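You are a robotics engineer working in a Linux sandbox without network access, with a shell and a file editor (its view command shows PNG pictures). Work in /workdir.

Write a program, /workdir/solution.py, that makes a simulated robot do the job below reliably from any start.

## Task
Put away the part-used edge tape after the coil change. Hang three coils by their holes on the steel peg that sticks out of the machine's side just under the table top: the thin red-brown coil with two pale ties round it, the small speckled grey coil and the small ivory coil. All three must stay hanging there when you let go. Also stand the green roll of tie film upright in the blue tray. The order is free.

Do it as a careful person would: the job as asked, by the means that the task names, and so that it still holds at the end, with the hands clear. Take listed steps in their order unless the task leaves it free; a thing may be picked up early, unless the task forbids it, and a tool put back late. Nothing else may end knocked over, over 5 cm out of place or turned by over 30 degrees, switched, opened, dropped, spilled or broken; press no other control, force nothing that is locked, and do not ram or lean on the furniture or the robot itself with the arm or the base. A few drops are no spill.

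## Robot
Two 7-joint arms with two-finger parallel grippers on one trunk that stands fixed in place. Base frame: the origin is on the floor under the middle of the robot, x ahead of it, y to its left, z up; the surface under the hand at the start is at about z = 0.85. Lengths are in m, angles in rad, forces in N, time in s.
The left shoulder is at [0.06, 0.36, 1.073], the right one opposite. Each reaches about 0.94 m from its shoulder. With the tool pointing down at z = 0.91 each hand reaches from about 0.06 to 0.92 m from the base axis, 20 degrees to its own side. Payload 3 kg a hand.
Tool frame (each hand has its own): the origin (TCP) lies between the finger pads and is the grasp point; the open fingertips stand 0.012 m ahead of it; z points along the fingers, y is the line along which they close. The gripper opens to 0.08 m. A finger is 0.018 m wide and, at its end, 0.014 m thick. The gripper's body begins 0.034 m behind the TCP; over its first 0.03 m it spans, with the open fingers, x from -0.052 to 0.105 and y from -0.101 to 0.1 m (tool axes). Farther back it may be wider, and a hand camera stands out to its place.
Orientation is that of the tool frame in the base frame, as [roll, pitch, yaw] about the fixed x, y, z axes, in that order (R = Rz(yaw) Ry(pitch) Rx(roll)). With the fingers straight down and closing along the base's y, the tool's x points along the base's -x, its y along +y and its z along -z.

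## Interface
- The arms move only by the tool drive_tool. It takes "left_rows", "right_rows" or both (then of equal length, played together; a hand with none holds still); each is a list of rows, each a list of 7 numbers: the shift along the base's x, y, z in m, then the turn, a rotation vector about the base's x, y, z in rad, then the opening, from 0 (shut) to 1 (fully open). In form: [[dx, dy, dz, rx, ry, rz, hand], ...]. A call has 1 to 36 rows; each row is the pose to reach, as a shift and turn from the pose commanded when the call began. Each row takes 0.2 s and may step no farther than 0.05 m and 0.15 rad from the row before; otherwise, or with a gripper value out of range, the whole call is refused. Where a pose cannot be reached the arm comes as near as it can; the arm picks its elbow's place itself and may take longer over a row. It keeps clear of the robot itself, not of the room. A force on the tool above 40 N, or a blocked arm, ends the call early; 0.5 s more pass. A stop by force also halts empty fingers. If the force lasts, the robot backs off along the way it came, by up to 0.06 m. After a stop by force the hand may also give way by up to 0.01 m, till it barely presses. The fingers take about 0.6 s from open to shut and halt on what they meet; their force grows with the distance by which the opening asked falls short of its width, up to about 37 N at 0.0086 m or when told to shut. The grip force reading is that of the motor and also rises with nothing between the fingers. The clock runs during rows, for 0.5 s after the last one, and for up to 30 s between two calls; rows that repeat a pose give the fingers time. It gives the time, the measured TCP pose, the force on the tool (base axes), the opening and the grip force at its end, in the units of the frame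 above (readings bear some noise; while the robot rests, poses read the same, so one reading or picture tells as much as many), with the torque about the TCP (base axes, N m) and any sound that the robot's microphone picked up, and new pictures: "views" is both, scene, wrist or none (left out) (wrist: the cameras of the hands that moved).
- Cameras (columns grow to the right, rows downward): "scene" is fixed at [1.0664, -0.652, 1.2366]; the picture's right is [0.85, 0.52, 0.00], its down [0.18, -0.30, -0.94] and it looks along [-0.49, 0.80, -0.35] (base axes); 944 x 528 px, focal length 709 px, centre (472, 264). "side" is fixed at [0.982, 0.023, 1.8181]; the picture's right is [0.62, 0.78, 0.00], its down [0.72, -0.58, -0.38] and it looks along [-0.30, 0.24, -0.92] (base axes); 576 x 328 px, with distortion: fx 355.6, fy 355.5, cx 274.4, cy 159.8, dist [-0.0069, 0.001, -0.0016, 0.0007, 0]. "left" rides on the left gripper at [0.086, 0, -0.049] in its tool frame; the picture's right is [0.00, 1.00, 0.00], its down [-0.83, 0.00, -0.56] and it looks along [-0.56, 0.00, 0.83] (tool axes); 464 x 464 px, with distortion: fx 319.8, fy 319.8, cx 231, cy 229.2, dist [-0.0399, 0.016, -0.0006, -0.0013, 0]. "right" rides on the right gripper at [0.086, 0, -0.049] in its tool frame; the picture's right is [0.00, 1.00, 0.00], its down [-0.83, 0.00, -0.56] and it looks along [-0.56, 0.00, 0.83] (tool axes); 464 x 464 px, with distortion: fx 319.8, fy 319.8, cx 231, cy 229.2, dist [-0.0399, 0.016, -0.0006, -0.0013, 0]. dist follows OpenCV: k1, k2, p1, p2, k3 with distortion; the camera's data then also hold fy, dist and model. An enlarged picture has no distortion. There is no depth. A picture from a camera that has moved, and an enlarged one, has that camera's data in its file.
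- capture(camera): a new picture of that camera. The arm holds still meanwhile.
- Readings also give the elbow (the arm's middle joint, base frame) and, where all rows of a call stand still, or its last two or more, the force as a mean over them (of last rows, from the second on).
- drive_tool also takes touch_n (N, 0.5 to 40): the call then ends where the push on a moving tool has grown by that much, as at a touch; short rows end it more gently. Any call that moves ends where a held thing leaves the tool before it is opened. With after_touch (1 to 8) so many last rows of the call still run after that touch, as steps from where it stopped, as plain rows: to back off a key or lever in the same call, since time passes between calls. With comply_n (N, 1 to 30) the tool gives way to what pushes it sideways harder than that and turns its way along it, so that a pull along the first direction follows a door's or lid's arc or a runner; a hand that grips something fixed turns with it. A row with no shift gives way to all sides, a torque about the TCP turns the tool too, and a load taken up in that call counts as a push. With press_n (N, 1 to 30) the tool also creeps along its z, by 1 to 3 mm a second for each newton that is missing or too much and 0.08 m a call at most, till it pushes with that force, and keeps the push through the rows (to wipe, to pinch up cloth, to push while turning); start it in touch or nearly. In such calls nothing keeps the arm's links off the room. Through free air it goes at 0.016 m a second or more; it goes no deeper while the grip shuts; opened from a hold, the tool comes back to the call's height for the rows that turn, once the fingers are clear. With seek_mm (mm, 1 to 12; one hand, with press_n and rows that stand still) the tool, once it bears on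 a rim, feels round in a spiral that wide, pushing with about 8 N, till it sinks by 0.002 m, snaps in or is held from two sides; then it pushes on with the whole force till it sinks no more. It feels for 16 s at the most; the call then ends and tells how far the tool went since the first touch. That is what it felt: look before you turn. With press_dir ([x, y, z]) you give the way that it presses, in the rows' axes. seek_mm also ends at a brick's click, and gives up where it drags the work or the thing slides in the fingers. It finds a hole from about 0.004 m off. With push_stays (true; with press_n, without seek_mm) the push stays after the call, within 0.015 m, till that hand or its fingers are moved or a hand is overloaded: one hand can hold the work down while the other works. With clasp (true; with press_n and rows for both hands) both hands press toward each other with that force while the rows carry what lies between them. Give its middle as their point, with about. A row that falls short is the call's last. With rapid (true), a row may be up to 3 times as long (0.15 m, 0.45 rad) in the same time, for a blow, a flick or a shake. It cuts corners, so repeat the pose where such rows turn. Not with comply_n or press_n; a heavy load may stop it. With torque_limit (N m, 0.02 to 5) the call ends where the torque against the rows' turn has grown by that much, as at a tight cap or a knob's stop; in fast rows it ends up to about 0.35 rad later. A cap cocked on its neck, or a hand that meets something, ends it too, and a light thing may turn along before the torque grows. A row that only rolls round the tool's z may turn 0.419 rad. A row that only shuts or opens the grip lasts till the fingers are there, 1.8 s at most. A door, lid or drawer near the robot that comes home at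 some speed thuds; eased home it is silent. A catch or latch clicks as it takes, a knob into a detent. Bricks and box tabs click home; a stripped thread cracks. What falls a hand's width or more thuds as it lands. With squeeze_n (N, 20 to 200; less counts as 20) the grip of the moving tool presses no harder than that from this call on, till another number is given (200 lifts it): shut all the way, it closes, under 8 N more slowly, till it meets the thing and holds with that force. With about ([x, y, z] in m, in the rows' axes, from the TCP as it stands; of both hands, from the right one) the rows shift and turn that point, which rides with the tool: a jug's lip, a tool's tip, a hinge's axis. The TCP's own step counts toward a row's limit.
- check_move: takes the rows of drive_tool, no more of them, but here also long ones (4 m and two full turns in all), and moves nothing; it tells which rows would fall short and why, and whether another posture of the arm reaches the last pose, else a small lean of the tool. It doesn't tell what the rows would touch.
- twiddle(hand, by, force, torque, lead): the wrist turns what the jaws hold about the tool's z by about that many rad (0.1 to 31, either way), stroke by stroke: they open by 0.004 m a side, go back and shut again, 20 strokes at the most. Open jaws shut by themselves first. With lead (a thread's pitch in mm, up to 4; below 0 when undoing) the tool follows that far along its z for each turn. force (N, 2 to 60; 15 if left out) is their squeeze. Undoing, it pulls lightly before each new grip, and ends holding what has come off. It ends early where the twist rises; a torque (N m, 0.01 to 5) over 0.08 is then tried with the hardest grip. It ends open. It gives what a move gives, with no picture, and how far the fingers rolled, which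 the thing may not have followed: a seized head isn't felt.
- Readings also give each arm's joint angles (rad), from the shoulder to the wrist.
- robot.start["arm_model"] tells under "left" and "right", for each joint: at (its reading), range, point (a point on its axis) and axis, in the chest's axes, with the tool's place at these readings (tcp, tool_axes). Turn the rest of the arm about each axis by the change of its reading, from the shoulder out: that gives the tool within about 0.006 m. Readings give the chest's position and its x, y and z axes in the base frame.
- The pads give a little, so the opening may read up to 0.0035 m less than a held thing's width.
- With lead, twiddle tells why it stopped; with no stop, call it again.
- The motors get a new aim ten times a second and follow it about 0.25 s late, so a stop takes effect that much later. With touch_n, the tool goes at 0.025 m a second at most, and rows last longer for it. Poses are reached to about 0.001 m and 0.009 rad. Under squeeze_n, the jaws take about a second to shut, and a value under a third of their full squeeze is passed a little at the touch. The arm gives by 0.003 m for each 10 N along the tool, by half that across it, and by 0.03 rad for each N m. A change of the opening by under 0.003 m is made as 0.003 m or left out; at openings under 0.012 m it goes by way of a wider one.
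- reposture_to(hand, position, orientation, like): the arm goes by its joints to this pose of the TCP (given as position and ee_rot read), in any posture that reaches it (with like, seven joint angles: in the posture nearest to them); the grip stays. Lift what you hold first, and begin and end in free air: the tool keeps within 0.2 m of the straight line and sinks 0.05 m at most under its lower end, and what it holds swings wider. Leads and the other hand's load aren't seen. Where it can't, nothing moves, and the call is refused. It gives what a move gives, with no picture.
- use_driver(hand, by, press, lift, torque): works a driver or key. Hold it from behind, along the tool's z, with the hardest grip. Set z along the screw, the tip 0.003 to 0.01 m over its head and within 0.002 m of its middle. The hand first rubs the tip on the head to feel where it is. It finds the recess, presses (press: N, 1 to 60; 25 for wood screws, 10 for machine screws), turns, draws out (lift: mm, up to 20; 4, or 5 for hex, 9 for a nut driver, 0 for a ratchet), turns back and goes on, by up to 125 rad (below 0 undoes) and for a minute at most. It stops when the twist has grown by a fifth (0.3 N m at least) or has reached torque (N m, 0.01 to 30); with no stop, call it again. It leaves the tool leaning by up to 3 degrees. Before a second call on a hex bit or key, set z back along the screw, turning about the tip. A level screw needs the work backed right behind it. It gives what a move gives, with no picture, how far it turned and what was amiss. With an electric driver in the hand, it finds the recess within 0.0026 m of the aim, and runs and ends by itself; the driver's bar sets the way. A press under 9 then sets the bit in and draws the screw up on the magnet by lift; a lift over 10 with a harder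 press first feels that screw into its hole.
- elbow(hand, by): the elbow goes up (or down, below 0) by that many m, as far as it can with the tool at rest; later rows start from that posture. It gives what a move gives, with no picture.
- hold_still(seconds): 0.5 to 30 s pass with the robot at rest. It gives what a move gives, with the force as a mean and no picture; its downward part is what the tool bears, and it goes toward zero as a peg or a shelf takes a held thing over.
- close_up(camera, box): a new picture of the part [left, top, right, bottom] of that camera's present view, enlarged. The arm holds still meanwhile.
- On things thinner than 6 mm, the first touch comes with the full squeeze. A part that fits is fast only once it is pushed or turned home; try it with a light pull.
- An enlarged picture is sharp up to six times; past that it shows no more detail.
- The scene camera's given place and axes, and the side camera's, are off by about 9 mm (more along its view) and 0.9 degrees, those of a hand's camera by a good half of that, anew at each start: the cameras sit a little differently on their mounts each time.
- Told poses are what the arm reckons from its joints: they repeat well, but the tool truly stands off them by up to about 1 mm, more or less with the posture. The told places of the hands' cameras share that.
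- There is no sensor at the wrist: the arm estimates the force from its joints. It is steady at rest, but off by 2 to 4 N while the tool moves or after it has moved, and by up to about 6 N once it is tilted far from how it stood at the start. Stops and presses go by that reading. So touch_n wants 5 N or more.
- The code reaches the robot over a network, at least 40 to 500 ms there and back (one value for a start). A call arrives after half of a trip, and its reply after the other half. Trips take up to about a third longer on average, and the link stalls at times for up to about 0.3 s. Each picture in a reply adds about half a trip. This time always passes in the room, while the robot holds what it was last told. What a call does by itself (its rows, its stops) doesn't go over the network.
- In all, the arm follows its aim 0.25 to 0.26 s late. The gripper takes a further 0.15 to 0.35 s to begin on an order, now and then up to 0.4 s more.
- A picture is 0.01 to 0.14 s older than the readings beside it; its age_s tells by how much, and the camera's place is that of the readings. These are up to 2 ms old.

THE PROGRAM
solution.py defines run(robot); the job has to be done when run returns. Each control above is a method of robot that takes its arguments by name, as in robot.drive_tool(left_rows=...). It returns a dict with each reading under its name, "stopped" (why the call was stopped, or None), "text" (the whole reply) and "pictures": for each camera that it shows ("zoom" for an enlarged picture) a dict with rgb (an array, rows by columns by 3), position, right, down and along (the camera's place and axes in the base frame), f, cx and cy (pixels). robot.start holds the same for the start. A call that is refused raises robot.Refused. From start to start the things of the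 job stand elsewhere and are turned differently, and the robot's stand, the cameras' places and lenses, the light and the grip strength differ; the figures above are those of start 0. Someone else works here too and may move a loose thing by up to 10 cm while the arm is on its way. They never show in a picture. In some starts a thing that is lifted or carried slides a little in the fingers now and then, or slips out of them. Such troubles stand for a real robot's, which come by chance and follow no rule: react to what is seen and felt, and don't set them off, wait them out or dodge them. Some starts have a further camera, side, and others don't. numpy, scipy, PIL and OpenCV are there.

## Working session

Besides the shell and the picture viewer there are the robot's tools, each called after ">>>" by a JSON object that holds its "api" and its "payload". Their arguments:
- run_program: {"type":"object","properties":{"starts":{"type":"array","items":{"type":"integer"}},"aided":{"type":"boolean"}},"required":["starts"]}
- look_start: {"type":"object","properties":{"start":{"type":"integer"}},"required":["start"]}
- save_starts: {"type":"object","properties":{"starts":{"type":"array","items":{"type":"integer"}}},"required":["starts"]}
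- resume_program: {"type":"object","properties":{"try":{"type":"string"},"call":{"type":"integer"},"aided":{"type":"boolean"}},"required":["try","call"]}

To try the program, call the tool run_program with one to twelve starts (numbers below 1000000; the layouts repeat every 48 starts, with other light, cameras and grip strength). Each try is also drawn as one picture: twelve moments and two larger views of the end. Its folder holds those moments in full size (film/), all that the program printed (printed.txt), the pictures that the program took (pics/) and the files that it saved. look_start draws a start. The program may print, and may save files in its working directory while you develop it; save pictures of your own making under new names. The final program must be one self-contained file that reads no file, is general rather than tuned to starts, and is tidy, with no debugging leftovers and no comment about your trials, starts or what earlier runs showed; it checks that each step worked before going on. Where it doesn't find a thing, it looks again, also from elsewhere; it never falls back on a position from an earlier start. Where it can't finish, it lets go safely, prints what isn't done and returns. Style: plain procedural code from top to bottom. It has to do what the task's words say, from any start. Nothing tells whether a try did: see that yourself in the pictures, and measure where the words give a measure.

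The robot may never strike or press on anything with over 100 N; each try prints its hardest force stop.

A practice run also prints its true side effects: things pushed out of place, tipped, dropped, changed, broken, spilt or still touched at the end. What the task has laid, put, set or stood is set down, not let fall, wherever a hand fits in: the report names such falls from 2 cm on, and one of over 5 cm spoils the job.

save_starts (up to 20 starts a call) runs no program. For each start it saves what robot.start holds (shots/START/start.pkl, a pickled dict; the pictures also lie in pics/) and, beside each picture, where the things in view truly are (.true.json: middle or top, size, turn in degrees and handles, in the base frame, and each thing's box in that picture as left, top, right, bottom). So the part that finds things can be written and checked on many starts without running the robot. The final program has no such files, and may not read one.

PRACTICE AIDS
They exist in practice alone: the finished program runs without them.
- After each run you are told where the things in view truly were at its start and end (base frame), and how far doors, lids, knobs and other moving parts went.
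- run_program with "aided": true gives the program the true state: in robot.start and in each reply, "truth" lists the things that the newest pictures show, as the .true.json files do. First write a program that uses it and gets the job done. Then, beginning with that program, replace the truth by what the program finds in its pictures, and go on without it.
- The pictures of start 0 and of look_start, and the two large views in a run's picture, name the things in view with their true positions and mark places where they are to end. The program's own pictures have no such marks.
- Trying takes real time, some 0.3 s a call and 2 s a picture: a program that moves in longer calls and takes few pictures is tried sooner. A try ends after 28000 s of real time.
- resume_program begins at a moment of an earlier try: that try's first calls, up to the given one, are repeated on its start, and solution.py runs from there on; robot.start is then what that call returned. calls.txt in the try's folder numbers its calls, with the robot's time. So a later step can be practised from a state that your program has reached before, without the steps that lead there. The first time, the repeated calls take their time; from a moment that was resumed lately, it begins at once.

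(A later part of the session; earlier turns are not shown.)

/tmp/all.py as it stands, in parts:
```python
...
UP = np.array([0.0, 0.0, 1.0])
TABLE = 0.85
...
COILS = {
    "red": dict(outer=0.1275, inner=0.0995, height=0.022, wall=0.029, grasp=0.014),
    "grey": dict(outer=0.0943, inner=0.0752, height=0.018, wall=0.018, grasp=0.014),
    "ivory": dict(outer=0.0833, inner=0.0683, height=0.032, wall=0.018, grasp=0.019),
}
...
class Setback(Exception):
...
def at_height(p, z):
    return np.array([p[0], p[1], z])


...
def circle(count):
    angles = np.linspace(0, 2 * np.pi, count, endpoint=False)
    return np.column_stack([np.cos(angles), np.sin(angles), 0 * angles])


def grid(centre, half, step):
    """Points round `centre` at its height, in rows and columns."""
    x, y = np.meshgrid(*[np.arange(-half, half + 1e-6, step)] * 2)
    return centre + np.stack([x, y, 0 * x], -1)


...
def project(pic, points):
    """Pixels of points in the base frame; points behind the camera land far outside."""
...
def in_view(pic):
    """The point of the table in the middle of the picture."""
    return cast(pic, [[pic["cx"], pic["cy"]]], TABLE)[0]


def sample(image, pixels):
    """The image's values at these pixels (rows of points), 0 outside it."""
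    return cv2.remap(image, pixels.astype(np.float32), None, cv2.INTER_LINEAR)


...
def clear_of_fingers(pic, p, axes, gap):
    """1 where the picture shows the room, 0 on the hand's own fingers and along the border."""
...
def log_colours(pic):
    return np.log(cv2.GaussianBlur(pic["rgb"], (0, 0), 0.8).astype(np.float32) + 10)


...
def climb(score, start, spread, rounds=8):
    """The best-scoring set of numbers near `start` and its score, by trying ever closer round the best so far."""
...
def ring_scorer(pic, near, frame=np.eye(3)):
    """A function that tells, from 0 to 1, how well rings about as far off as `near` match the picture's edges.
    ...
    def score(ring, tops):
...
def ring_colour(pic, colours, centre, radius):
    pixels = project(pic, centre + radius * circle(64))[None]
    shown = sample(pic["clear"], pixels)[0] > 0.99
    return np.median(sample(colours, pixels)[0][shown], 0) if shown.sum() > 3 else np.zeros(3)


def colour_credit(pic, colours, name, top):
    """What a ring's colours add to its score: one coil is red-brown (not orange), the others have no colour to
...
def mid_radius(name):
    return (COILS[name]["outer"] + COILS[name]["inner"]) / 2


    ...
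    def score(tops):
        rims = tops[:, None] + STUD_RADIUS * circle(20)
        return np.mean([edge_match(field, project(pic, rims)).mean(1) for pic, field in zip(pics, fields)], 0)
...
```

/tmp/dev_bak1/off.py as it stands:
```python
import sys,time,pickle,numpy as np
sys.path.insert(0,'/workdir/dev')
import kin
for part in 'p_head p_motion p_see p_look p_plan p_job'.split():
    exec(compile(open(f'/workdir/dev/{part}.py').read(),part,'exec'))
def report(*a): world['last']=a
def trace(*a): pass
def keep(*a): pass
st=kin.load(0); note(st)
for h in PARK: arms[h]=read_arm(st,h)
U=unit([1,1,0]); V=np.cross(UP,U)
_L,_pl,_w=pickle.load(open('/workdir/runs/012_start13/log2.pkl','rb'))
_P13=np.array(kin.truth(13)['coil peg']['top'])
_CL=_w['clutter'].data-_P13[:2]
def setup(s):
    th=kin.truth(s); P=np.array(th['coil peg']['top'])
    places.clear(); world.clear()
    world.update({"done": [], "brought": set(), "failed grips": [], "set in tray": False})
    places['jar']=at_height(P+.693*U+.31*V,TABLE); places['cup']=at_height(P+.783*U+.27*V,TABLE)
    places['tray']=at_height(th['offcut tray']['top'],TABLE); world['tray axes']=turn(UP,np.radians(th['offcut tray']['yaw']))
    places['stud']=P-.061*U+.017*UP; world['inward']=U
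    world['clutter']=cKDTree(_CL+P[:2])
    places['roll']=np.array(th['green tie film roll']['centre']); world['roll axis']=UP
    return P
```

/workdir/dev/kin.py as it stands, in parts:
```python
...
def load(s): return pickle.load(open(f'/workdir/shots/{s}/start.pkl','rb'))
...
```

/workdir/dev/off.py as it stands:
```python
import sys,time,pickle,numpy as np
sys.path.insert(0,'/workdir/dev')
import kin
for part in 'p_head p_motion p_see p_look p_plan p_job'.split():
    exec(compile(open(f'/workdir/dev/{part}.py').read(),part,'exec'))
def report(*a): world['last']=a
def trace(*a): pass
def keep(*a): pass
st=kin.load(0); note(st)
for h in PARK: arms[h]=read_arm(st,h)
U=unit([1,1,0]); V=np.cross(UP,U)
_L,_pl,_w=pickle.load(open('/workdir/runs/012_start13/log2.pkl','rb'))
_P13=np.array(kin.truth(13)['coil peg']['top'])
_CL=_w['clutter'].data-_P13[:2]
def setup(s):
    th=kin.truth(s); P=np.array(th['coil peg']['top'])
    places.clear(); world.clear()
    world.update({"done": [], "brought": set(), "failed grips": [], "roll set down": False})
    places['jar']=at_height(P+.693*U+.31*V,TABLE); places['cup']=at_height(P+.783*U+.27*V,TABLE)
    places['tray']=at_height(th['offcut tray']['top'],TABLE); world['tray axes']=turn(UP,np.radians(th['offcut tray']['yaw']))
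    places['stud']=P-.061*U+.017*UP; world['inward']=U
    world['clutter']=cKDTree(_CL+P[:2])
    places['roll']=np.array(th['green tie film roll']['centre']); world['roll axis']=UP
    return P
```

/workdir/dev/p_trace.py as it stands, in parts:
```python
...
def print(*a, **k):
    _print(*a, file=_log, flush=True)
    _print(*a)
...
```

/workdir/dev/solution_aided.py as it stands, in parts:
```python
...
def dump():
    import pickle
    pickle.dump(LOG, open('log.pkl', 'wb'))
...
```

```bash
cd /workdir && cat > /tmp/t13.py <<'EOF'
exec(open('/workdir/dev/off.py').read())
import glob
NAMES={'grey': 'small grey tape coil', 'ivory': 'small ivory tape coil'}
out=[]
for d in sorted(glob.glob('/workdir/runs/012*')+glob.glob('/workdir/runs/016*')+glob.glob('/workdir/runs/02[1-9]*'))[int(sys.argv[1])::2]:
    try: L,pl,w=pickle.load(open(d+'/log2.pkl','rb'))
    except Exception as ex: continue
    for i,e in enumerate(L):
        if e['tag'] not in ('survey','locate_coil','calibrate','approach') : continue
        pic=e['pic']; pic['clear']=clear_of_fingers(pic,*e['pose'],e['width']); score=None
        for true,tn in NAMES.items():
            t=e['known'].get(tn)
            if not t or t['centre'][2]<.85 or t['centre'][2]>.87: continue
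            c=np.array(t['centre'])
            if (sample(pic['clear'],project(pic,c+.08*circle(64))[None])[0]>.99).mean()<(.25 if e['tag']=='approach' else .6) or np.linalg.norm(c-in_view(pic))>.42: continue
            if score is None: score, colours = ring_scorer(pic, in_view(pic) + 0.025 * UP), log_colours(pic)
            for name in NAMES:
                ring=COILS[name]
                tops = grid(at_height(c, TABLE + ring["height"]), .03, 0.006).reshape(-1,3)
                top, fit = climb(lambda tries: score(ring, tries), tops[np.argmax(score(ring,tops))], np.array([0.006, 0.006, 0]), 4)
                if fit<.13: continue
                radii=np.arange(ring['inner']-.016,ring['outer'],.001)
                px=project(pic,top+radii[None,:,None]*circle(48)[:,None])
                ok=(sample(pic['clear'],px)>.99).all(1)
                if ok.sum()<4: continue
                b=sample(colours.mean(2),px)[ok]; rb=sample(colours[...,0]-colours[...,2],px)[ok]
                face=ring_colour(pic, colours, top, mid_radius(name)); ins=ring_colour(pic, colours, at_height(top, TABLE), ring["inner"] - 0.02)
                out.append(dict(run=d[-11:],i=i,tag=e['tag'],true=true,name=name,fit=fit,cr=colour_credit(pic,colours,name,top),dark=np.percentile(b.max(1)-b.min(1),[10,25,50,75]),rb=(face-ins)[0]-(face-ins)[2],br=(face-ins).mean()))
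pickle.dump(out,open('/tmp/cand%s.pkl'%sys.argv[1],'wb'))
EOF
(python3 /tmp/t13.py 0 & python3 /tmp/t13.py 1; wait); python3 - <<'EOF'
import pickle,numpy as np
C=pickle.load(open('/tmp/cand0.pkl','rb'))+pickle.load(open('/tmp/cand1.pkl','rb'))
P=lambda a:np.percentile(a,[0,2,50,98,100]).round(2)
for true in ('grey','ivory'):
  for name in ('grey','ivory'):
    T=[c for c in C if c['true']==true and c['name']==name]
    print(true,'as',name,len(T),'score',P([c['fit']+c['cr'] for c in T]),'rb',P([c['rb'] for c in T]),'br',P([c['br'] for c in T]))
    for k in range(3): print('     dark',k,P([c['dark'][k] for c in T]))
EOF
```

```text
grey as grey 286 score [0.22 0.27 0.41 0.49 0.5 ] rb [-0.01  0.    0.04  0.06  0.09] br [-0.38 -0.19  0.04  0.22  0.28]
     dark 0 [0.33 0.38 0.83 1.21 1.8 ]
     dark 1 [0.39 0.46 1.01 1.41 1.86]
     dark 2 [0.52 0.58 1.21 1.66 1.96]
grey as ivory 285 score [-0.81  0.17  0.25  0.34  0.37] rb [-0.03  0.    0.04  0.09  0.14] br [-0.75 -0.64 -0.1   0.11  0.18]
     dark 0 [0.11 0.32 0.77 1.2  1.8 ]
     dark 1 [0.19 0.4  0.96 1.41 1.81]
     dark 2 [0.44 0.56 1.15 1.66 1.91]
ivory as grey 310 score [0.08 0.09 0.15 0.22 0.23] rb [-0.1  -0.07  0.03  0.11  0.15] br [-0.23 -0.08  0.32  0.68  0.95]
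     dark 0 [0.06 0.16 0.39 0.67 0.76]
     dark 1 [0.09 0.22 0.49 0.79 0.91]
     dark 2 [0.17 0.34 0.62 0.93 1.1 ]
ivory as ivory 379 score [0.2  0.23 0.31 0.37 0.4 ] rb [-0.05 -0.01  0.07  0.12  0.13] br [-0.1   0.06  0.31  0.59  0.73]
     dark 0 [0.11 0.16 0.34 0.61 0.74]
     dark 1 [0.16 0.24 0.48 0.71 0.84]
     dark 2 [0.3  0.38 0.63 0.83 0.94]
```

```bash
cd /workdir && ls && cat dev/build.sh && wc -l dev/p_*.py && cat dev/p_head.py dev/p_motion.py
```

```text
dev
pics
runs
shots
solution.py
start0
viz
#!/bin/bash
# build.sh dev | final
cd /workdir
cat dev/p_head.py > /tmp/all.py; sed -n '1,$p' dev/p_motion.py >> /tmp/all.py; cat dev/p_see.py dev/p_look.py dev/p_plan.py dev/p_job.py >> /tmp/all.py
if [ "$1" = final ]; then grep -v '#DEV' /tmp/all.py > solution.py; else cat /tmp/all.py dev/p_trace.py $2 > solution.py; fi
python3 -c "import ast;ast.parse(open('solution.py').read())" && wc -l solution.py
   50 dev/p_head.py
  314 dev/p_job.py
  224 dev/p_job0.py
  130 dev/p_look.py
  212 dev/p_motion.py
  236 dev/p_plan.py
  394 dev/p_see.py
   41 dev/p_trace.py
   22 dev/p_truth.py
 1623 total
"""Hang three tape coils on the machine's peg and stand the green film roll in the blue tray.

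Everything is found with the cameras on the hands. The right hand hangs the coils; the left hand brings
it those that it can't reach and sees to the roll. Each step is checked by sight or touch and tried anew
if it didn't work.
"""
from itertools import product, takewhile

import cv2
import numpy as np
from scipy import ndimage
from scipy.spatial import cKDTree
from scipy.spatial.transform import Rotation

UP = np.array([0.0, 0.0, 1.0])
TABLE = 0.85

# Sizes of the things. "outer" and "inner" are radii, "wall" is what the jaws read, "grasp" the TCP's height.
COILS = {
    "red": dict(outer=0.1275, inner=0.0995, height=0.022, wall=0.029, grasp=0.014),
    "grey": dict(outer=0.0943, inner=0.0752, height=0.018, wall=0.018, grasp=0.014),
    "ivory": dict(outer=0.0833, inner=0.0683, height=0.032, wall=0.018, grasp=0.019),
}
ROLL_RADIUS, ROLL_HEIGHT = 0.03, 0.072
CORE_AT_TOP, CORE_AT_FOOT = 0.0109, 0.0091
TRAY_HALF, TRAY_RIM, TRAY_FLOOR, OVER_RIM = np.array([0.085, 0.06]), 0.045, 0.005, 0.006
JAR, LID, CUP = dict(outer=0.043, height=0.112), dict(outer=0.036, height=0.131), dict(outer=0.039, height=0.08)
OBSTACLES = [*COILS.items(), ("roll", dict(outer=0.04, height=ROLL_HEIGHT)), ("jar", JAR), ("jar", LID), ("cup", CUP)]
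CLUTTER_HEIGHT = 0.035

# The peg is a rod that rises toward its free end, where a stud stands on it. Lengths count from the stud's top.
PEG_DEPTH, PEG_RISE, PEG_LENGTH = 0.093, np.radians(5), 0.118
STUD_RADIUS, STUD_HEIGHT = 0.007, 0.013

PARK = {"left": (0.30, 0.60, 1.15), "right": (0.38, -0.42, 1.15)}
LOOKOUTS = [("right", 0.65, -0.10), ("left", 0.65, 0.36), ("right", 0.65, -0.35), ("left", 0.80, 0.20),
            ("right", 0.75, 0.10), ("left", 0.75, 0.55)]
HANGING_POSTURE = [-0.55, 1.2, 0.5, 2.15, 2.05, 1.2, -0.35]

readings = {}   # the robot's latest readings
arms = {}       # per hand: its kinematics and its camera's mount
aim = {}        # per hand: the pose last commanded
opening = {}    # per hand: the opening last commanded
held = {}       # the present grip: hand, width, gap to open to, and the poses it has come through
places = {}     # where things were last seen
world = {}      # what else is known of the scene and the job


class Setback(Exception):
    """A step did not work out."""


# ---------------------------------------------------------------- geometry

def unit(a):
    return np.asarray(a, float) / np.linalg.norm(a)


def level(a):
    return np.array([a[0], a[1], 0.0])


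def at_height(p, z):
    return np.array([p[0], p[1], z])


def turn(axis, angle):
    x, y, z = axis
    k = np.array([[0, -z, y], [z, 0, -x], [-y, x, 0]])
    return np.eye(3) + np.sin(angle) * k + (1 - np.cos(angle)) * k @ k


def rotvec(matrix):
    return Rotation.from_matrix(matrix).as_rotvec()


def circle(count):
    angles = np.linspace(0, 2 * np.pi, count, endpoint=False)
    return np.column_stack([np.cos(angles), np.sin(angles), 0 * angles])


def grid(centre, half, step):
    """Points round `centre` at its height, in rows and columns."""
    x, y = np.meshgrid(*[np.arange(-half, half + 1e-6, step)] * 2)
    return centre + np.stack([x, y, 0 * x], -1)


def tool_axes(closing, pointing):
    """The tool's axes as columns, from the line of closing and the way the fingers point."""
    z = unit(pointing)
    y = unit(closing - z * (z @ closing))
    return np.column_stack([np.cross(y, z), y, z])


# ---------------------------------------------------------------- the arms' kinematics

def read_arm(start, hand):
    model, chest = start["arm_model"][hand], np.array(start["chest position"])
    left, _, right = np.linalg.svd(np.array(model["tool_axes"]).T)
    low, high = np.array(model["range"]).T
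    camera, (p, axes) = start["pictures"][hand], pose(hand)
    return dict(at=np.array(model["at"]), low=low, high=high, points=np.array(model["point"]) + chest,
                axes=[unit(a) for a in model["axis"]], tcp=np.array(model["tcp"]) + chest, tool=left @ right,
                camera=(np.array(camera["position"]) - p) @ axes, view=np.array(camera["along"]) @ axes,
                camera_shift=np.zeros(3))


def forward(hand, q):
    """The tool's place and axes, and the joints' points and axes, at these joint angles."""
    arm, rot, shift = arms[hand], np.eye(3), np.zeros(3)
    points, axes = np.zeros((7, 3)), np.zeros((7, 3))
    for i in range(7):
        points[i], axes[i] = rot @ arm["points"][i] + shift, rot @ arm["axes"][i]
        rot = rot @ turn(arm["axes"][i], q[i] - arm["at"][i])
        shift = points[i] - rot @ arm["points"][i]
    return rot @ arm["tcp"] + shift, rot @ arm["tool"], points, axes


def inverse(hand, p, axes, like):
    """Joint angles near `like` that put the tool at this pose, clear of their ends; else None."""
    low, high = arms[hand]["low"] + 0.08, arms[hand]["high"] - 0.08
    low[3] = 0.55
    q = np.clip(like, low, high)
    for _ in range(60):
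        now, rot, points, joint_axes = forward(hand, q)
        error = np.r_[p - now, 0.3 * rotvec(axes @ rot.T)]
        if np.linalg.norm(error) < 5e-4:
            return q
        jacobian = np.vstack([np.cross(joint_axes, now - points).T, 0.3 * joint_axes.T])
        step = jacobian.T @ np.linalg.solve(jacobian @ jacobian.T + 2e-4 * np.eye(6), error)
        q = np.clip(q + step * min(1.0, 0.3 / np.abs(step).max()), low, high)
    return None


def shoulder(hand):
    return arms[hand]["points"][0]


def outward(hand, p):
    return unit(level(p - shoulder(hand)))


def posture(hand, p, axes):
    """Joint angles for a pose with the fingers pointing down or forward and down, elbow up."""
    out = outward(hand, p)
    sign = arms[hand]["axes"][0][2]
    pitch = np.arctan2(axes[:, 2] @ out, -axes[2, 2])
    yaw = np.arctan2(-axes[:, 1] @ out, axes[:, 1] @ np.cross(UP, out))
    wrist = (-sign * yaw + 3.9) % (2 * np.pi) - 3.9
    return inverse(hand, p, axes, [sign * np.arctan2(out[1], out[0]), 0.4, 0, 1.7, 0, 1.0 - pitch, wrist])


# ---------------------------------------------------------------- moving

def note(reply):
    readings.update(reply)
    return reply


def pose(hand):
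    return (np.array(readings[hand + "_position"]),
            Rotation.from_euler("xyz", readings[hand + "_ee_rot"]).as_matrix())


def joints(hand):
    return np.array(readings[hand + "_joint angles"])


def width(hand):
    return readings[hand + "_grip_width"]


def follow(robot, hand, path, **options):
    """Drive through a list of poses; True if the tool came to the last one unhindered."""
    for first in range(0, len(path), 36):
        part = path[first:first + 36]
        p0, axes0 = aim[hand]
        rows = [np.r_[p - p0, rotvec(axes @ axes0.T), opening[hand]].tolist() for p, axes in part]
        reply = note(robot.drive_tool(**{hand + "_rows": rows}, **options))
        trace(hand, part[-1], reply)  #DEV
        if reply["stopped"] or np.linalg.norm(pose(hand)[0] - part[-1][0]) > 0.005:
            aim[hand] = pose(hand)
            return False
        aim[hand] = part[-1]
    return True


def eased(steps):
    """Fractions of a way that begins and ends gently, in steps of 1 / `steps` at the most."""
    n = max(1, int(np.ceil(1.5 * steps)))
    s = np.arange(1, n + 1) / n
    return s * s * (3 - 2 * s)


def line(start, end, step):
    (p0, axes0), (p1, axes1) = start, end
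    swing = rotvec(axes1 @ axes0.T)
    steps = max(np.linalg.norm(p1 - p0) / step, np.linalg.norm(swing) / 0.13)
    return [(p0 + s * (p1 - p0), Rotation.from_rotvec(s * swing).as_matrix() @ axes0) for s in eased(steps)]


def joint_line(hand, q0, q1):
    """The tool's poses while all joints go evenly from one posture to another."""
    poses = [forward(hand, q0 + s * (q1 - q0))[:2] for s in np.linspace(0, 1, 21)]
    steps = max(max(np.linalg.norm(p1 - p0) / 0.035, np.linalg.norm(rotvec(axes1 @ axes0.T)) / 0.125)
                for (p0, axes0), (p1, axes1) in zip(poses, poses[1:]))
    return [forward(hand, q0 + s * (q1 - q0))[:2] for s in eased(20 * steps)]


def move(robot, hand, p, axes=None, step=0.04, **options):
    """Go straight to a pose; True if the tool got there unhindered."""
    goal = (np.array(p, float), aim[hand][1] if axes is None else axes)
    return follow(robot, hand, line(aim[hand], goal, step), **options)


def feel(robot, hand, p, axes=None, force=7):
    """Go straight to a pose, slowly and only as far as the first touch; True if there was none."""
    return move(robot, hand, p, axes, step=0.007, touch_n=force)


def travel(robot, hand, p, axes):
    """Take the arm by its joints to a pose in free air."""
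    p = np.array(p, float)
    q = posture(hand, p, axes)
    if q is None:
        raise Setback("the %s hand can't reach a place it needs" % hand)
    try:
        reply = note(robot.reposture_to(hand=hand, position=p.tolist(), like=q.tolist(),
                                        orientation=Rotation.from_matrix(axes).as_euler("xyz").tolist()))
    except robot.Refused as why:
        raise Setback("the %s arm found no way: %s" % (hand, why))
    trace(hand, (p, axes), reply)  #DEV
    if reply["stopped"] or np.linalg.norm(pose(hand)[0] - p) > 0.005:
        aim[hand] = pose(hand)
        raise Setback("the %s arm was stopped on its way" % hand)
    aim[hand] = (p, axes)


def set_fingers(robot, hand, gap, **options):
    opening[hand] = float(np.clip(gap / 0.08, 0, 1))
    follow(robot, hand, [aim[hand]], **options)


def overhead(hand, p):
    """A place clear of everything on the table, over p or a little nearer where the arm is stretched."""
    back = np.clip(np.linalg.norm(level(p - shoulder(hand))) - 0.72, 0, 0.06)
    return at_height(p, TABLE + 0.21) - back * outward(hand, p)


def rise(robot, hand):
    if aim[hand][0][2] < TABLE + 0.2:
        move(robot, hand, overhead(hand, aim[hand][0]))


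def park(robot, hand):
    if np.linalg.norm(aim[hand][0] - PARK[hand]) > 0.01:
        rise(robot, hand)
        travel(robot, hand, PARK[hand], tool_axes(np.array([0.0, 1.0, 0.0]), -UP))


def make_way_for(robot, hand):
    park(robot, "left" if hand == "right" else "right")
```

```bash
cd /workdir && cat dev/p_see.py
```

```text
# ---------------------------------------------------------------- pictures

def camera_axes(pic):
    return np.column_stack([pic["right"], pic["down"], pic["along"]])


def project(pic, points):
    """Pixels of points in the base frame; points behind the camera land far outside."""
    local = (points - pic["position"]) @ camera_axes(pic)
    x, y = np.moveaxis(np.clip(local[..., :2] / np.maximum(local[..., 2:], 1e-4), -2, 2), -1, 0)
    k1, k2, p1, p2, k3 = pic["dist"]
    r2 = x * x + y * y
    gain = 1 + r2 * (k1 + r2 * (k2 + r2 * k3))
    return np.stack([pic["cx"] + pic["f"] * (x * gain + 2 * p1 * x * y + p2 * (r2 + 2 * x * x)),
                     pic["cy"] + pic["fy"] * (y * gain + 2 * p2 * x * y + p1 * (r2 + 2 * y * y))], -1)


def cast(pic, pixels, z):
    """The points at height z that show at these pixels."""
    lens = np.array([[pic["f"], 0, pic["cx"]], [0, pic["fy"], pic["cy"]], [0, 0, 1]])
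    flat = cv2.undistortPoints(np.array(pixels, float).reshape(-1, 1, 2), lens, np.array(pic["dist"]))[:, 0]
    rays = flat @ np.array([pic["right"], pic["down"]]) + pic["along"]
    return pic["position"] + rays * ((z - pic["position"][2]) / np.minimum(rays[:, 2:], -1e-3))


def in_view(pic):
    """The point of the table in the middle of the picture."""
    return cast(pic, [[pic["cx"], pic["cy"]]], TABLE)[0]


def sample(image, pixels):
    """The image's values at these pixels (rows of points), 0 outside it."""
    return cv2.remap(image, pixels.astype(np.float32), None, cv2.INTER_LINEAR)


def blank_out(pic, image, corners):
    cv2.fillConvexPoly(image, cv2.convexHull(project(pic, corners).astype(np.int32)), 0)


def clear_of_fingers(pic, p, axes, gap):
    """1 where the picture shows the room, 0 on the hand's own fingers and along the border."""
    clear = np.zeros(pic["rgb"].shape[:2], np.float32)
    clear[3:-3, 3:-3] = 1
    for side in (-1, 1):
        corners = [(x, side * (gap / 2 + y), z) for x in (-0.013, 0.013)
                   for y, z in ((-0.003, 0.015), (0.018, 0.015), (0.032, -0.02), (0.032, -0.034), (-0.003, -0.034))]
        blank_out(pic, clear, p + corners @ axes.T)
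    return clear


def log_colours(pic):
    return np.log(cv2.GaussianBlur(pic["rgb"], (0, 0), 0.8).astype(np.float32) + 10)


def gradients(image, blur):
    """How strongly the colour changes at each pixel, and across which doubled angle."""
    image = cv2.GaussianBlur(image, (0, 0), blur)
    gx, gy = (cv2.Sobel(image, -1, dx, 1 - dx) / 8 for dx in (1, 0))
    xx, xy, yy = (gx * gx).mean(2), (gx * gy).mean(2), (gy * gy).mean(2)
    return np.sqrt(xx + yy), np.dstack([xx - yy, 2 * xy]) / (xx + yy + 1e-12)[..., None]


def edges(pic, spread):
    """Per pixel the direction across a sharp edge, as a doubled angle of length 0 (no edge) to 1,
    smeared over `spread` pixels."""
    blur = max(1.0, spread / 2)
    image = np.log(pic["rgb"].astype(np.float32) + 25)
    grey = image.mean(2, keepdims=True)
    image = grey + 3 * (image - grey)
    fine, direction = gradients(image, blur)
    sharp = np.maximum(fine - gradients(image, 3 * blur)[0], 0) * blur
    return cv2.GaussianBlur(direction * (pic["clear"] * sharp / (sharp + 0.008))[..., None], (0, 0), spread)


def edge_match(field, pixels, margin=0.0):
    """How well the edges follow closed outlines (rows of pixels), at each pixel or that far to its side."""
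    step = np.roll(pixels, -1, 1) - np.roll(pixels, 1, 1)
    off = step[..., ::-1] * (-1, 1) / (np.linalg.norm(step, axis=2, keepdims=True) + 1e-9)
    doubled = np.stack([off[..., 0] ** 2 - off[..., 1] ** 2, 2 * off[..., 0] * off[..., 1]], 2)
    return np.sum(sample(field, pixels + margin * off) * doubled, 2)


def climb(score, start, spread, rounds=8):
    """The best-scoring set of numbers near `start` and its score, by trying ever closer round the best so far."""
    scatter = np.random.default_rng(0).uniform(-1, 1, (rounds, 60 * len(start), len(start)))
    scatter[:, 0] = 0
    best = np.array(start, float)
    for i in range(rounds):
        tries = best + scatter[i] * spread * 0.6 ** i
        scores = score(tries)
        best = tries[np.argmax(scores)]
    return best, scores.max()


# ---------------------------------------------------------------- finding the coils

def ring_scorer(pic, near, frame=np.eye(3)):
    """A function that tells, from 0 to 1, how well rings about as far off as `near` match the picture's edges.
    It takes the ring's sizes and the middles of its upper face; the frame's z stands on that face."""
    spread = max(1.0, 0.002 * pic["f"] / ((near - pic["position"]) @ pic["along"]))
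    field, spokes = edges(pic, spread), circle(32) @ frame.T

    def score(ring, tops):
        total, seen = 0, 0
        for (radius, side), depth in product(((ring["outer"], 1), (ring["inner"], -1)), (0, ring["height"])):
            points = tops[:, None] + radius * spokes - depth * frame[:, 2]
            wall_shows = side * np.sum((pic["position"] - points) * spokes, 2) > 0
            pixels = project(pic, points)
            on, beside = edge_match(field, pixels), np.maximum(edge_match(field, pixels, 3 * side * spread), 0)
            weight = sample(pic["clear"], pixels) * (wall_shows if depth else 1 - 0.5 * wall_shows)
            total += np.sum(weight * (on - beside * (wall_shows == bool(depth))), 1)
            seen += np.sum(weight, 1)
        return total / (seen + 10)
    return score


def ring_colour(pic, colours, centre, radius):
    pixels = project(pic, centre + radius * circle(64))[None]
    shown = sample(pic["clear"], pixels)[0] > 0.99
    return np.median(sample(colours, pixels)[0][shown], 0) if shown.sum() > 3 else np.zeros(3)


def colour_credit(pic, colours, name, top):
    """What a ring's colours add to its score: one coil is red-brown (not orange), the others have no colour to
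    speak of, and only the grey one has a dark core."""
    ring = COILS[name]
    face = ring_colour(pic, colours, top, mid_radius(name))
    tint = face - ring_colour(pic, colours, at_height(top, TABLE), ring["inner"] - 0.02)
    if (tint[0] - tint[1] > 0.08) != (name == "red") or np.ptp(tint) > (0.55 if name == "red" else 0.25):
        return -1
    core = min(ring_colour(pic, colours, top, ring["inner"] + d).mean() for d in (-0.002, 0, 0.002))
    return np.clip(0.15 * (face.mean() - core - 0.35), -0.05, 0.05) if name == "grey" else 0


def mid_radius(name):
    return (COILS[name]["outer"] + COILS[name]["inner"]) / 2


def find_coils(pic, names, near, half, share):
    """The centres of those of these coils that lie on the table within `half` of `near`, with at least that
    share of them in the picture."""
    score, colours, rings = ring_scorer(pic, in_view(pic) + 0.025 * UP), log_colours(pic), []
    for name in names:
        ring = COILS[name]
        tops = grid(at_height(near, TABLE + ring["height"]), half, 0.006)
        scores = np.array([score(ring, row) for row in tops])
        peaks = scores == ndimage.maximum_filter(scores, 7)
        for start in tops[peaks][np.argsort(-scores[peaks])[:5]]:
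            top, fit = climb(lambda tries: score(ring, tries), start, np.array([0.006, 0.006, 0]), 4)
            if sample(pic["clear"], project(pic, top + mid_radius(name) * circle(64))[None]).mean() >= share:
                rings.append((fit + colour_credit(pic, colours, name, top), name, at_height(top, TABLE)))
    found = {}
    for fit, name, centre in sorted(rings, key=lambda ring: -ring[0]):
        if fit > 0.16 and name not in found and all(np.linalg.norm(centre - other) > 0.07 for other in found.values()):
            found[name] = centre
            report('coil', name, centre, fit)  #DEV
    return found


def apparent_top(pic, name, centre):
    """Where a lying coil's upper face seems to be if its distance is judged by its size."""
    top = centre + COILS[name]["height"] * UP
    score, sight = ring_scorer(pic, top), tool_axes(pic["right"], top - pic["position"])
    shift, _ = climb(lambda shifts: score(COILS[name], top + shifts @ sight.T), np.zeros(3),
                     np.array([0.004, 0.004, 0.02]))
    return top + sight @ shift


def shows_hanging(pic, name, depth):
    """Whether this coil hangs on the peg, with its near face about that far behind the stud."""
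    ring, frame = COILS[name], peg_axes() * (1, -1, -1)
    expected = on_peg(depth, -ring["inner"])
    score = ring_scorer(pic, expected, frame)
    starts = expected + np.arange(-0.018, 0.019, 0.006)[:, None] * frame[:, 2]
    fit = max(climb(lambda tops: score(ring, tops), start, 0.004, 4)[1] for start in starts)
    report('hanging', name, expected, fit)  #DEV
    return fit > 0.18


# ---------------------------------------------------------------- finding the peg

def table_edges(pic):
    """The two plainest straight edges from the dark room onto the pale table top that face the robot: a point
    on each, and the way inward."""
    points = grid(in_view(pic), 0.45, 0.003)
    pixels = project(pic, points)
    shown = ndimage.minimum_filter(sample(pic["clear"], pixels), 5) > 0.99
    slope = np.dstack(np.gradient(sample(log_colours(pic).mean(2), pixels))[::-1])[shown]
    points, lines = points[shown], []
    for inward in circle(360):
        steps = np.round(points @ inward / 0.003).astype(int)
        contrast = np.convolve(np.bincount(steps - steps.min(), slope @ inward[:2]), np.ones(3), "same")
        best = steps.min() + np.argmax(contrast)
        point = points[np.abs(steps - best) <= 1].mean(0)
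        lines.append((contrast.max() if inward @ point > 0 else -np.inf, point, inward))
    contrasts = np.array([found[0] for found in lines])
    peaks = np.flatnonzero(contrasts == ndimage.maximum_filter1d(contrasts, 61, mode="wrap"))
    return [lines[i][1:] for i in peaks[np.argsort(-contrasts[peaks])[:2]] if contrasts[i] > 0]


def find_rod(pic):
    """A bright rod that sticks out under an edge of the table: its free end and the way inward; else None."""
    brightness, rods = log_colours(pic).mean(2), []
    for point, inward in table_edges(pic):
        side = np.cross(UP, inward)
        points = (point - PEG_DEPTH * UP + np.arange(-0.5, 0.5, 0.002)[:, None, None] * side
                  + np.arange(-0.22, 0.1, 0.004)[:, None] * inward)
        lanes = [project(pic, points + s * side) for s in (0, -0.014, 0.014)]
        on, left, right = (sample(brightness, lane) for lane in lanes)
        shown = np.min([sample(pic["clear"], lane) for lane in lanes], 0) > 0.99
        ridge = np.clip(shown * (on - np.maximum(left, right)), 0, 0.3) / 0.3
        windows = np.lib.stride_tricks.sliding_window_view(ridge, 30, axis=1)
        fits = windows[..., 6:].mean(2) - windows[..., :6].mean(2)
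        row, column = np.unravel_index(np.argmax(fits), fits.shape)
        rods.append((fits[row, column], points[row, column + 6], inward))
    fit, end, inward = max(rods, key=lambda rod: rod[0], default=(0, None, None))
    if rods: report('rod', 'peg', end, fit)  #DEV
    return (end, inward) if fit > 0.45 else None


def find_stud(pics, near):
    """The top of the stud at the peg's free end, from close pictures taken from several sides; else None."""
    fields = [edges(pic, 2.0) for pic in pics]

    def score(tops):
        rims = tops[:, None] + STUD_RADIUS * circle(20)
        return np.mean([edge_match(field, project(pic, rims)).mean(1) for pic, field in zip(pics, fields)], 0)
    layers = [grid(near + z * UP, 0.05, 0.0025).reshape(-1, 3) for z in np.arange(-0.03, 0.03, 0.003)]
    tops = np.array([layer[np.argmax(score(layer))] for layer in layers])
    top, fit = climb(score, tops[np.argmax(score(tops))], 0.003)
    report('stud', 'peg', top, fit)  #DEV
    return top if fit > 0.25 else None


def peg_axes():
    """The tool's axes for hanging a coil: x up, y to the right and z along the rod, toward the machine."""
    inward = world["inward"]
    return tool_axes(np.cross(inward, UP), np.cos(PEG_RISE) * inward - np.sin(PEG_RISE) * UP)


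def on_peg(depth, above=0.0, right=0.0):
    """A point so far behind the stud, above the rod's upper side and to its right."""
    return places["stud"] + peg_axes() @ (above - STUD_HEIGHT, right, depth)


def inside_edge(p):
    """How far points lie inside the edge of the table under which the peg is."""
    return (p - on_peg(PEG_LENGTH)) @ world["inward"]


# ---------------------------------------------------------------- finding the roll, the tray and what is round them

def tints(pic):
    """Per pixel, how much greener, bluer and warmer it is than the table top."""
    colours = log_colours(pic)
    brightness = colours.mean(2)
    pale = brightness >= np.percentile(brightness, 60)
    r, g, b = np.moveaxis(colours - np.median(colours[pale], 0), 2, 0)
    return (g - np.maximum(r, b)) * pic["clear"], (b - r) * (b > g - 0.05) * pic["clear"], (r - b) * pic["clear"]


def blobs(mask):
    """The pixels of the three largest patches in a mask."""
    labels, _ = ndimage.label(ndimage.binary_opening(mask))
    sizes = np.bincount(labels.ravel())[1:]
    return [np.argwhere(labels == i + 1)[:, ::-1] for i in np.argsort(-sizes)[:3] if sizes[i] > 150]


def fit_outline(pic, blob, body, yaws=(0,)):
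    """Place and yaw on the table at which a convex body covers a patch, and the mean gap between their outlines."""
    ways = circle(32)[:, :2].T
    extremes = blob[np.argmax(blob @ ways, 0)]
    extents = np.sum(extremes * ways.T, 1) + 0.5
    cut_off = sample(pic["clear"], (extremes + 3 * ways.T)[None])[0] < 0.99
    middle = cast(pic, [extremes.mean(0)], TABLE + body[:, 2].mean())[0]
    scale = pic["f"] / ((middle - pic["position"]) @ pic["along"])

    def score(tries):
        turned = np.einsum("nij,kj->nki", Rotation.from_euler("z", tries[:, 3:]).as_matrix(), body)
        gaps = (np.max(project(pic, turned + tries[:, None, :3]) @ ways, 1) - extents) / scale
        gaps = np.abs(np.where(cut_off, np.minimum(gaps, 0), gaps))
        return -np.minimum(gaps, 0.012).sum(1) / (np.sum(~cut_off) + 1)
    spread = np.array([0.03, 0.03, 0, 0.5 * (len(yaws) > 1)])
    best, fit = max((climb(score, np.r_[middle[:2], TABLE, yaw], spread) for yaw in yaws), key=lambda found: found[1])
    return best[:3], best[3], -fit if cut_off.mean() < 0.45 else np.inf


def roll_points():
    """The outline of the standing roll, about its centre."""
    return np.vstack([(ROLL_RADIUS - bevel) * circle(16) + end * (ROLL_HEIGHT / 2 - 0.003 + bevel) * UP
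                      for bevel in (0, 0.003) for end in (-1, 1)])


def tray_points():
    return np.array([np.r_[corner * (TRAY_HALF - 0.01) + 0.01 * way[:2], z]
                     for corner in product((-1, 1), (-1, 1)) for way in circle(8) for z in (0, TRAY_RIM)])


def in_tray(p, margin=0.0):
    return "tray" in places and all(np.abs((p - places["tray"]) @ world["tray axes"])[:2] < TRAY_HALF + margin)


def behind_tray_walls(pic):
    """The picture without those walls of the tray that hide a part of what is in it."""
    clear = pic["clear"].copy()
    corners = places["tray"] + [(1, 1), (1, -1), (-1, -1), (-1, 1)] * (TRAY_HALF - 0.004) @ world["tray axes"].T[:2]
    for ends in np.stack([corners, np.roll(corners, 1, 0)], 1):
        if (pic["position"] - ends.mean(0)) @ (ends.mean(0) - places["tray"]) > 0:
            blank_out(pic, clear, np.vstack([ends, ends + (TRAY_RIM + 0.004) * UP]))
    return dict(pic, clear=clear)


def toward_top(pic, green, centre, axis):
    """The roll's axis, pointing to its top: the end where more of the pale core shows. Where the picture
    doesn't tell, it points as it did before."""
    axis = axis if (pic["position"] - centre) @ axis > 0 else -axis
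    end = centre + ROLL_HEIGHT / 2 * axis
    sight = pic["position"] - end
    if unit(sight) @ axis > 0.6 and np.linalg.norm(sight) < 0.52:
        face = sample(green, project(pic, end + grid(0, 0.02, 0.0002) @ tool_axes(pic["right"], axis).T))
        core = 0.0002 * ndimage.distance_transform_edt(face < np.percentile(face, 70) / 2).max()
        report('core', 'core', np.array([1000 * core]), 0)  #DEV
        for radius, sign in ((CORE_AT_TOP, 1), (CORE_AT_FOOT, -1)):
            if abs(core - radius) < 0.0007:
                return sign * axis
    return axis if axis @ world["roll axis"] >= 0 else -axis


def find_roll(pic):
    """The roll's centre and axis, standing or lying, on the table or in the tray; else None.
    Glare pales the roll and white things beside it take on its colour, so several shades of green are tried."""
    green, rolls = tints(pic)[0], []
    patches = [blob for shade in (0.17, 0.26, 0.36) for blob in blobs(green > shade)[:1]]
    for blob, lying in product(patches, (False, True)):
        body, height, yaws = ((roll_points()[:, ::-1], ROLL_RADIUS, (0, 0.8, 1.6, 2.4)) if lying
                              else (roll_points(), ROLL_HEIGHT / 2, (0,)))
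        foot, yaw, gap = fit_outline(pic, blob, body + height * UP, yaws)
        if in_tray(foot):
            height += TRAY_FLOOR
            foot, yaw, gap = fit_outline(behind_tray_walls(pic), blob, body + height * UP, yaws)
        centre, axis = foot + height * UP, turn(UP, yaw)[:, 0] if lying else UP
        facing = unit(pic["position"] - centre) @ axis
        core = project(pic, centre + np.sign(facing) * ROLL_HEIGHT / 2 * axis)
        core_missing = abs(facing) > 0.5 and sample(green, core[None, None])[0, 0] > 0.17
        rolls.append((gap + 0.002 * core_missing, centre, axis))
    gap, centre, axis = min(rolls, key=lambda roll: roll[0], default=(np.inf, None, None))
    if rolls: report('roll' if axis[2] else 'lying', 'roll', centre, 100 * gap)  #DEV
    return (centre, toward_top(pic, green, centre, axis)) if gap < 0.004 else None


def find_tray(pic):
    """The middle of the tray's foot and the tray's axes; else None."""
    for blob in blobs(tints(pic)[1] > 0.25):
        foot, yaw, gap = fit_outline(pic, blob, tray_points(), (0, 0.8, 1.6, 2.4))
        if gap < 0.004:
            report('tray', 'tray', foot, 100 * gap)  #DEV
            return foot, turn(UP, yaw)
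    return None


def find_jar(pic):
    """The foot of the jar, by its blue lid; else None."""
    blue = tints(pic)[1]
    blank_out(pic, blue, places["tray"] + 1.05 * tray_points() @ world["tray axes"].T)
    lid = np.vstack([LID["outer"] * circle(16) + z * UP for z in (LID["height"] - 0.015, LID["height"])])
    fits = [fit_outline(pic, blob, lid) for blob in blobs(blue > 0.25)]
    foot, _, gap = min(fits, key=lambda fit: fit[2], default=(None, 0, np.inf))
    if fits: report('jar', 'jar', foot, 100 * gap)  #DEV
    return foot if gap < 0.004 else None


def find_cup(pic, jar):
    """The foot of the steel cup beside the jar, by its rim; else None."""
    field = edges(pic, 1.5)

    def score(feet):
        rims = feet[:, None] + CUP["outer"] * circle(24) + CUP["height"] * UP
        return edge_match(field, project(pic, rims)).mean(1)
    feet = grid(jar, 0.15, 0.003).reshape(-1, 3)
    feet = feet[np.linalg.norm(feet - jar, axis=1) > JAR["outer"] + CUP["outer"]]
    foot, fit = climb(score, feet[np.argmax(score(feet))], np.array([0.003, 0.003, 0]), 4)
    report('cup', 'cup', foot, fit)  #DEV
    return foot if fit > 0.38 else None


def find_clutter(pic):
    """Points on the wooden and other warm-coloured things on the table, but for coils and what is in the tray."""
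    pixels = 3 * np.argwhere(tints(pic)[2][::3, ::3] > 0.45)[:, ::-1]
    points = cast(pic, pixels, TABLE + CLUTTER_HEIGHT / 2) if len(pixels) else []
    coils = [(places[name], ring["outer"] + 0.025) for name, ring in COILS.items() if name in places]
    points = [p[:2] for p in points if not in_tray(p) and all(np.linalg.norm(p - c) > r for c, r in coils)]
    return cKDTree(np.reshape(points, (-1, 2)))
```

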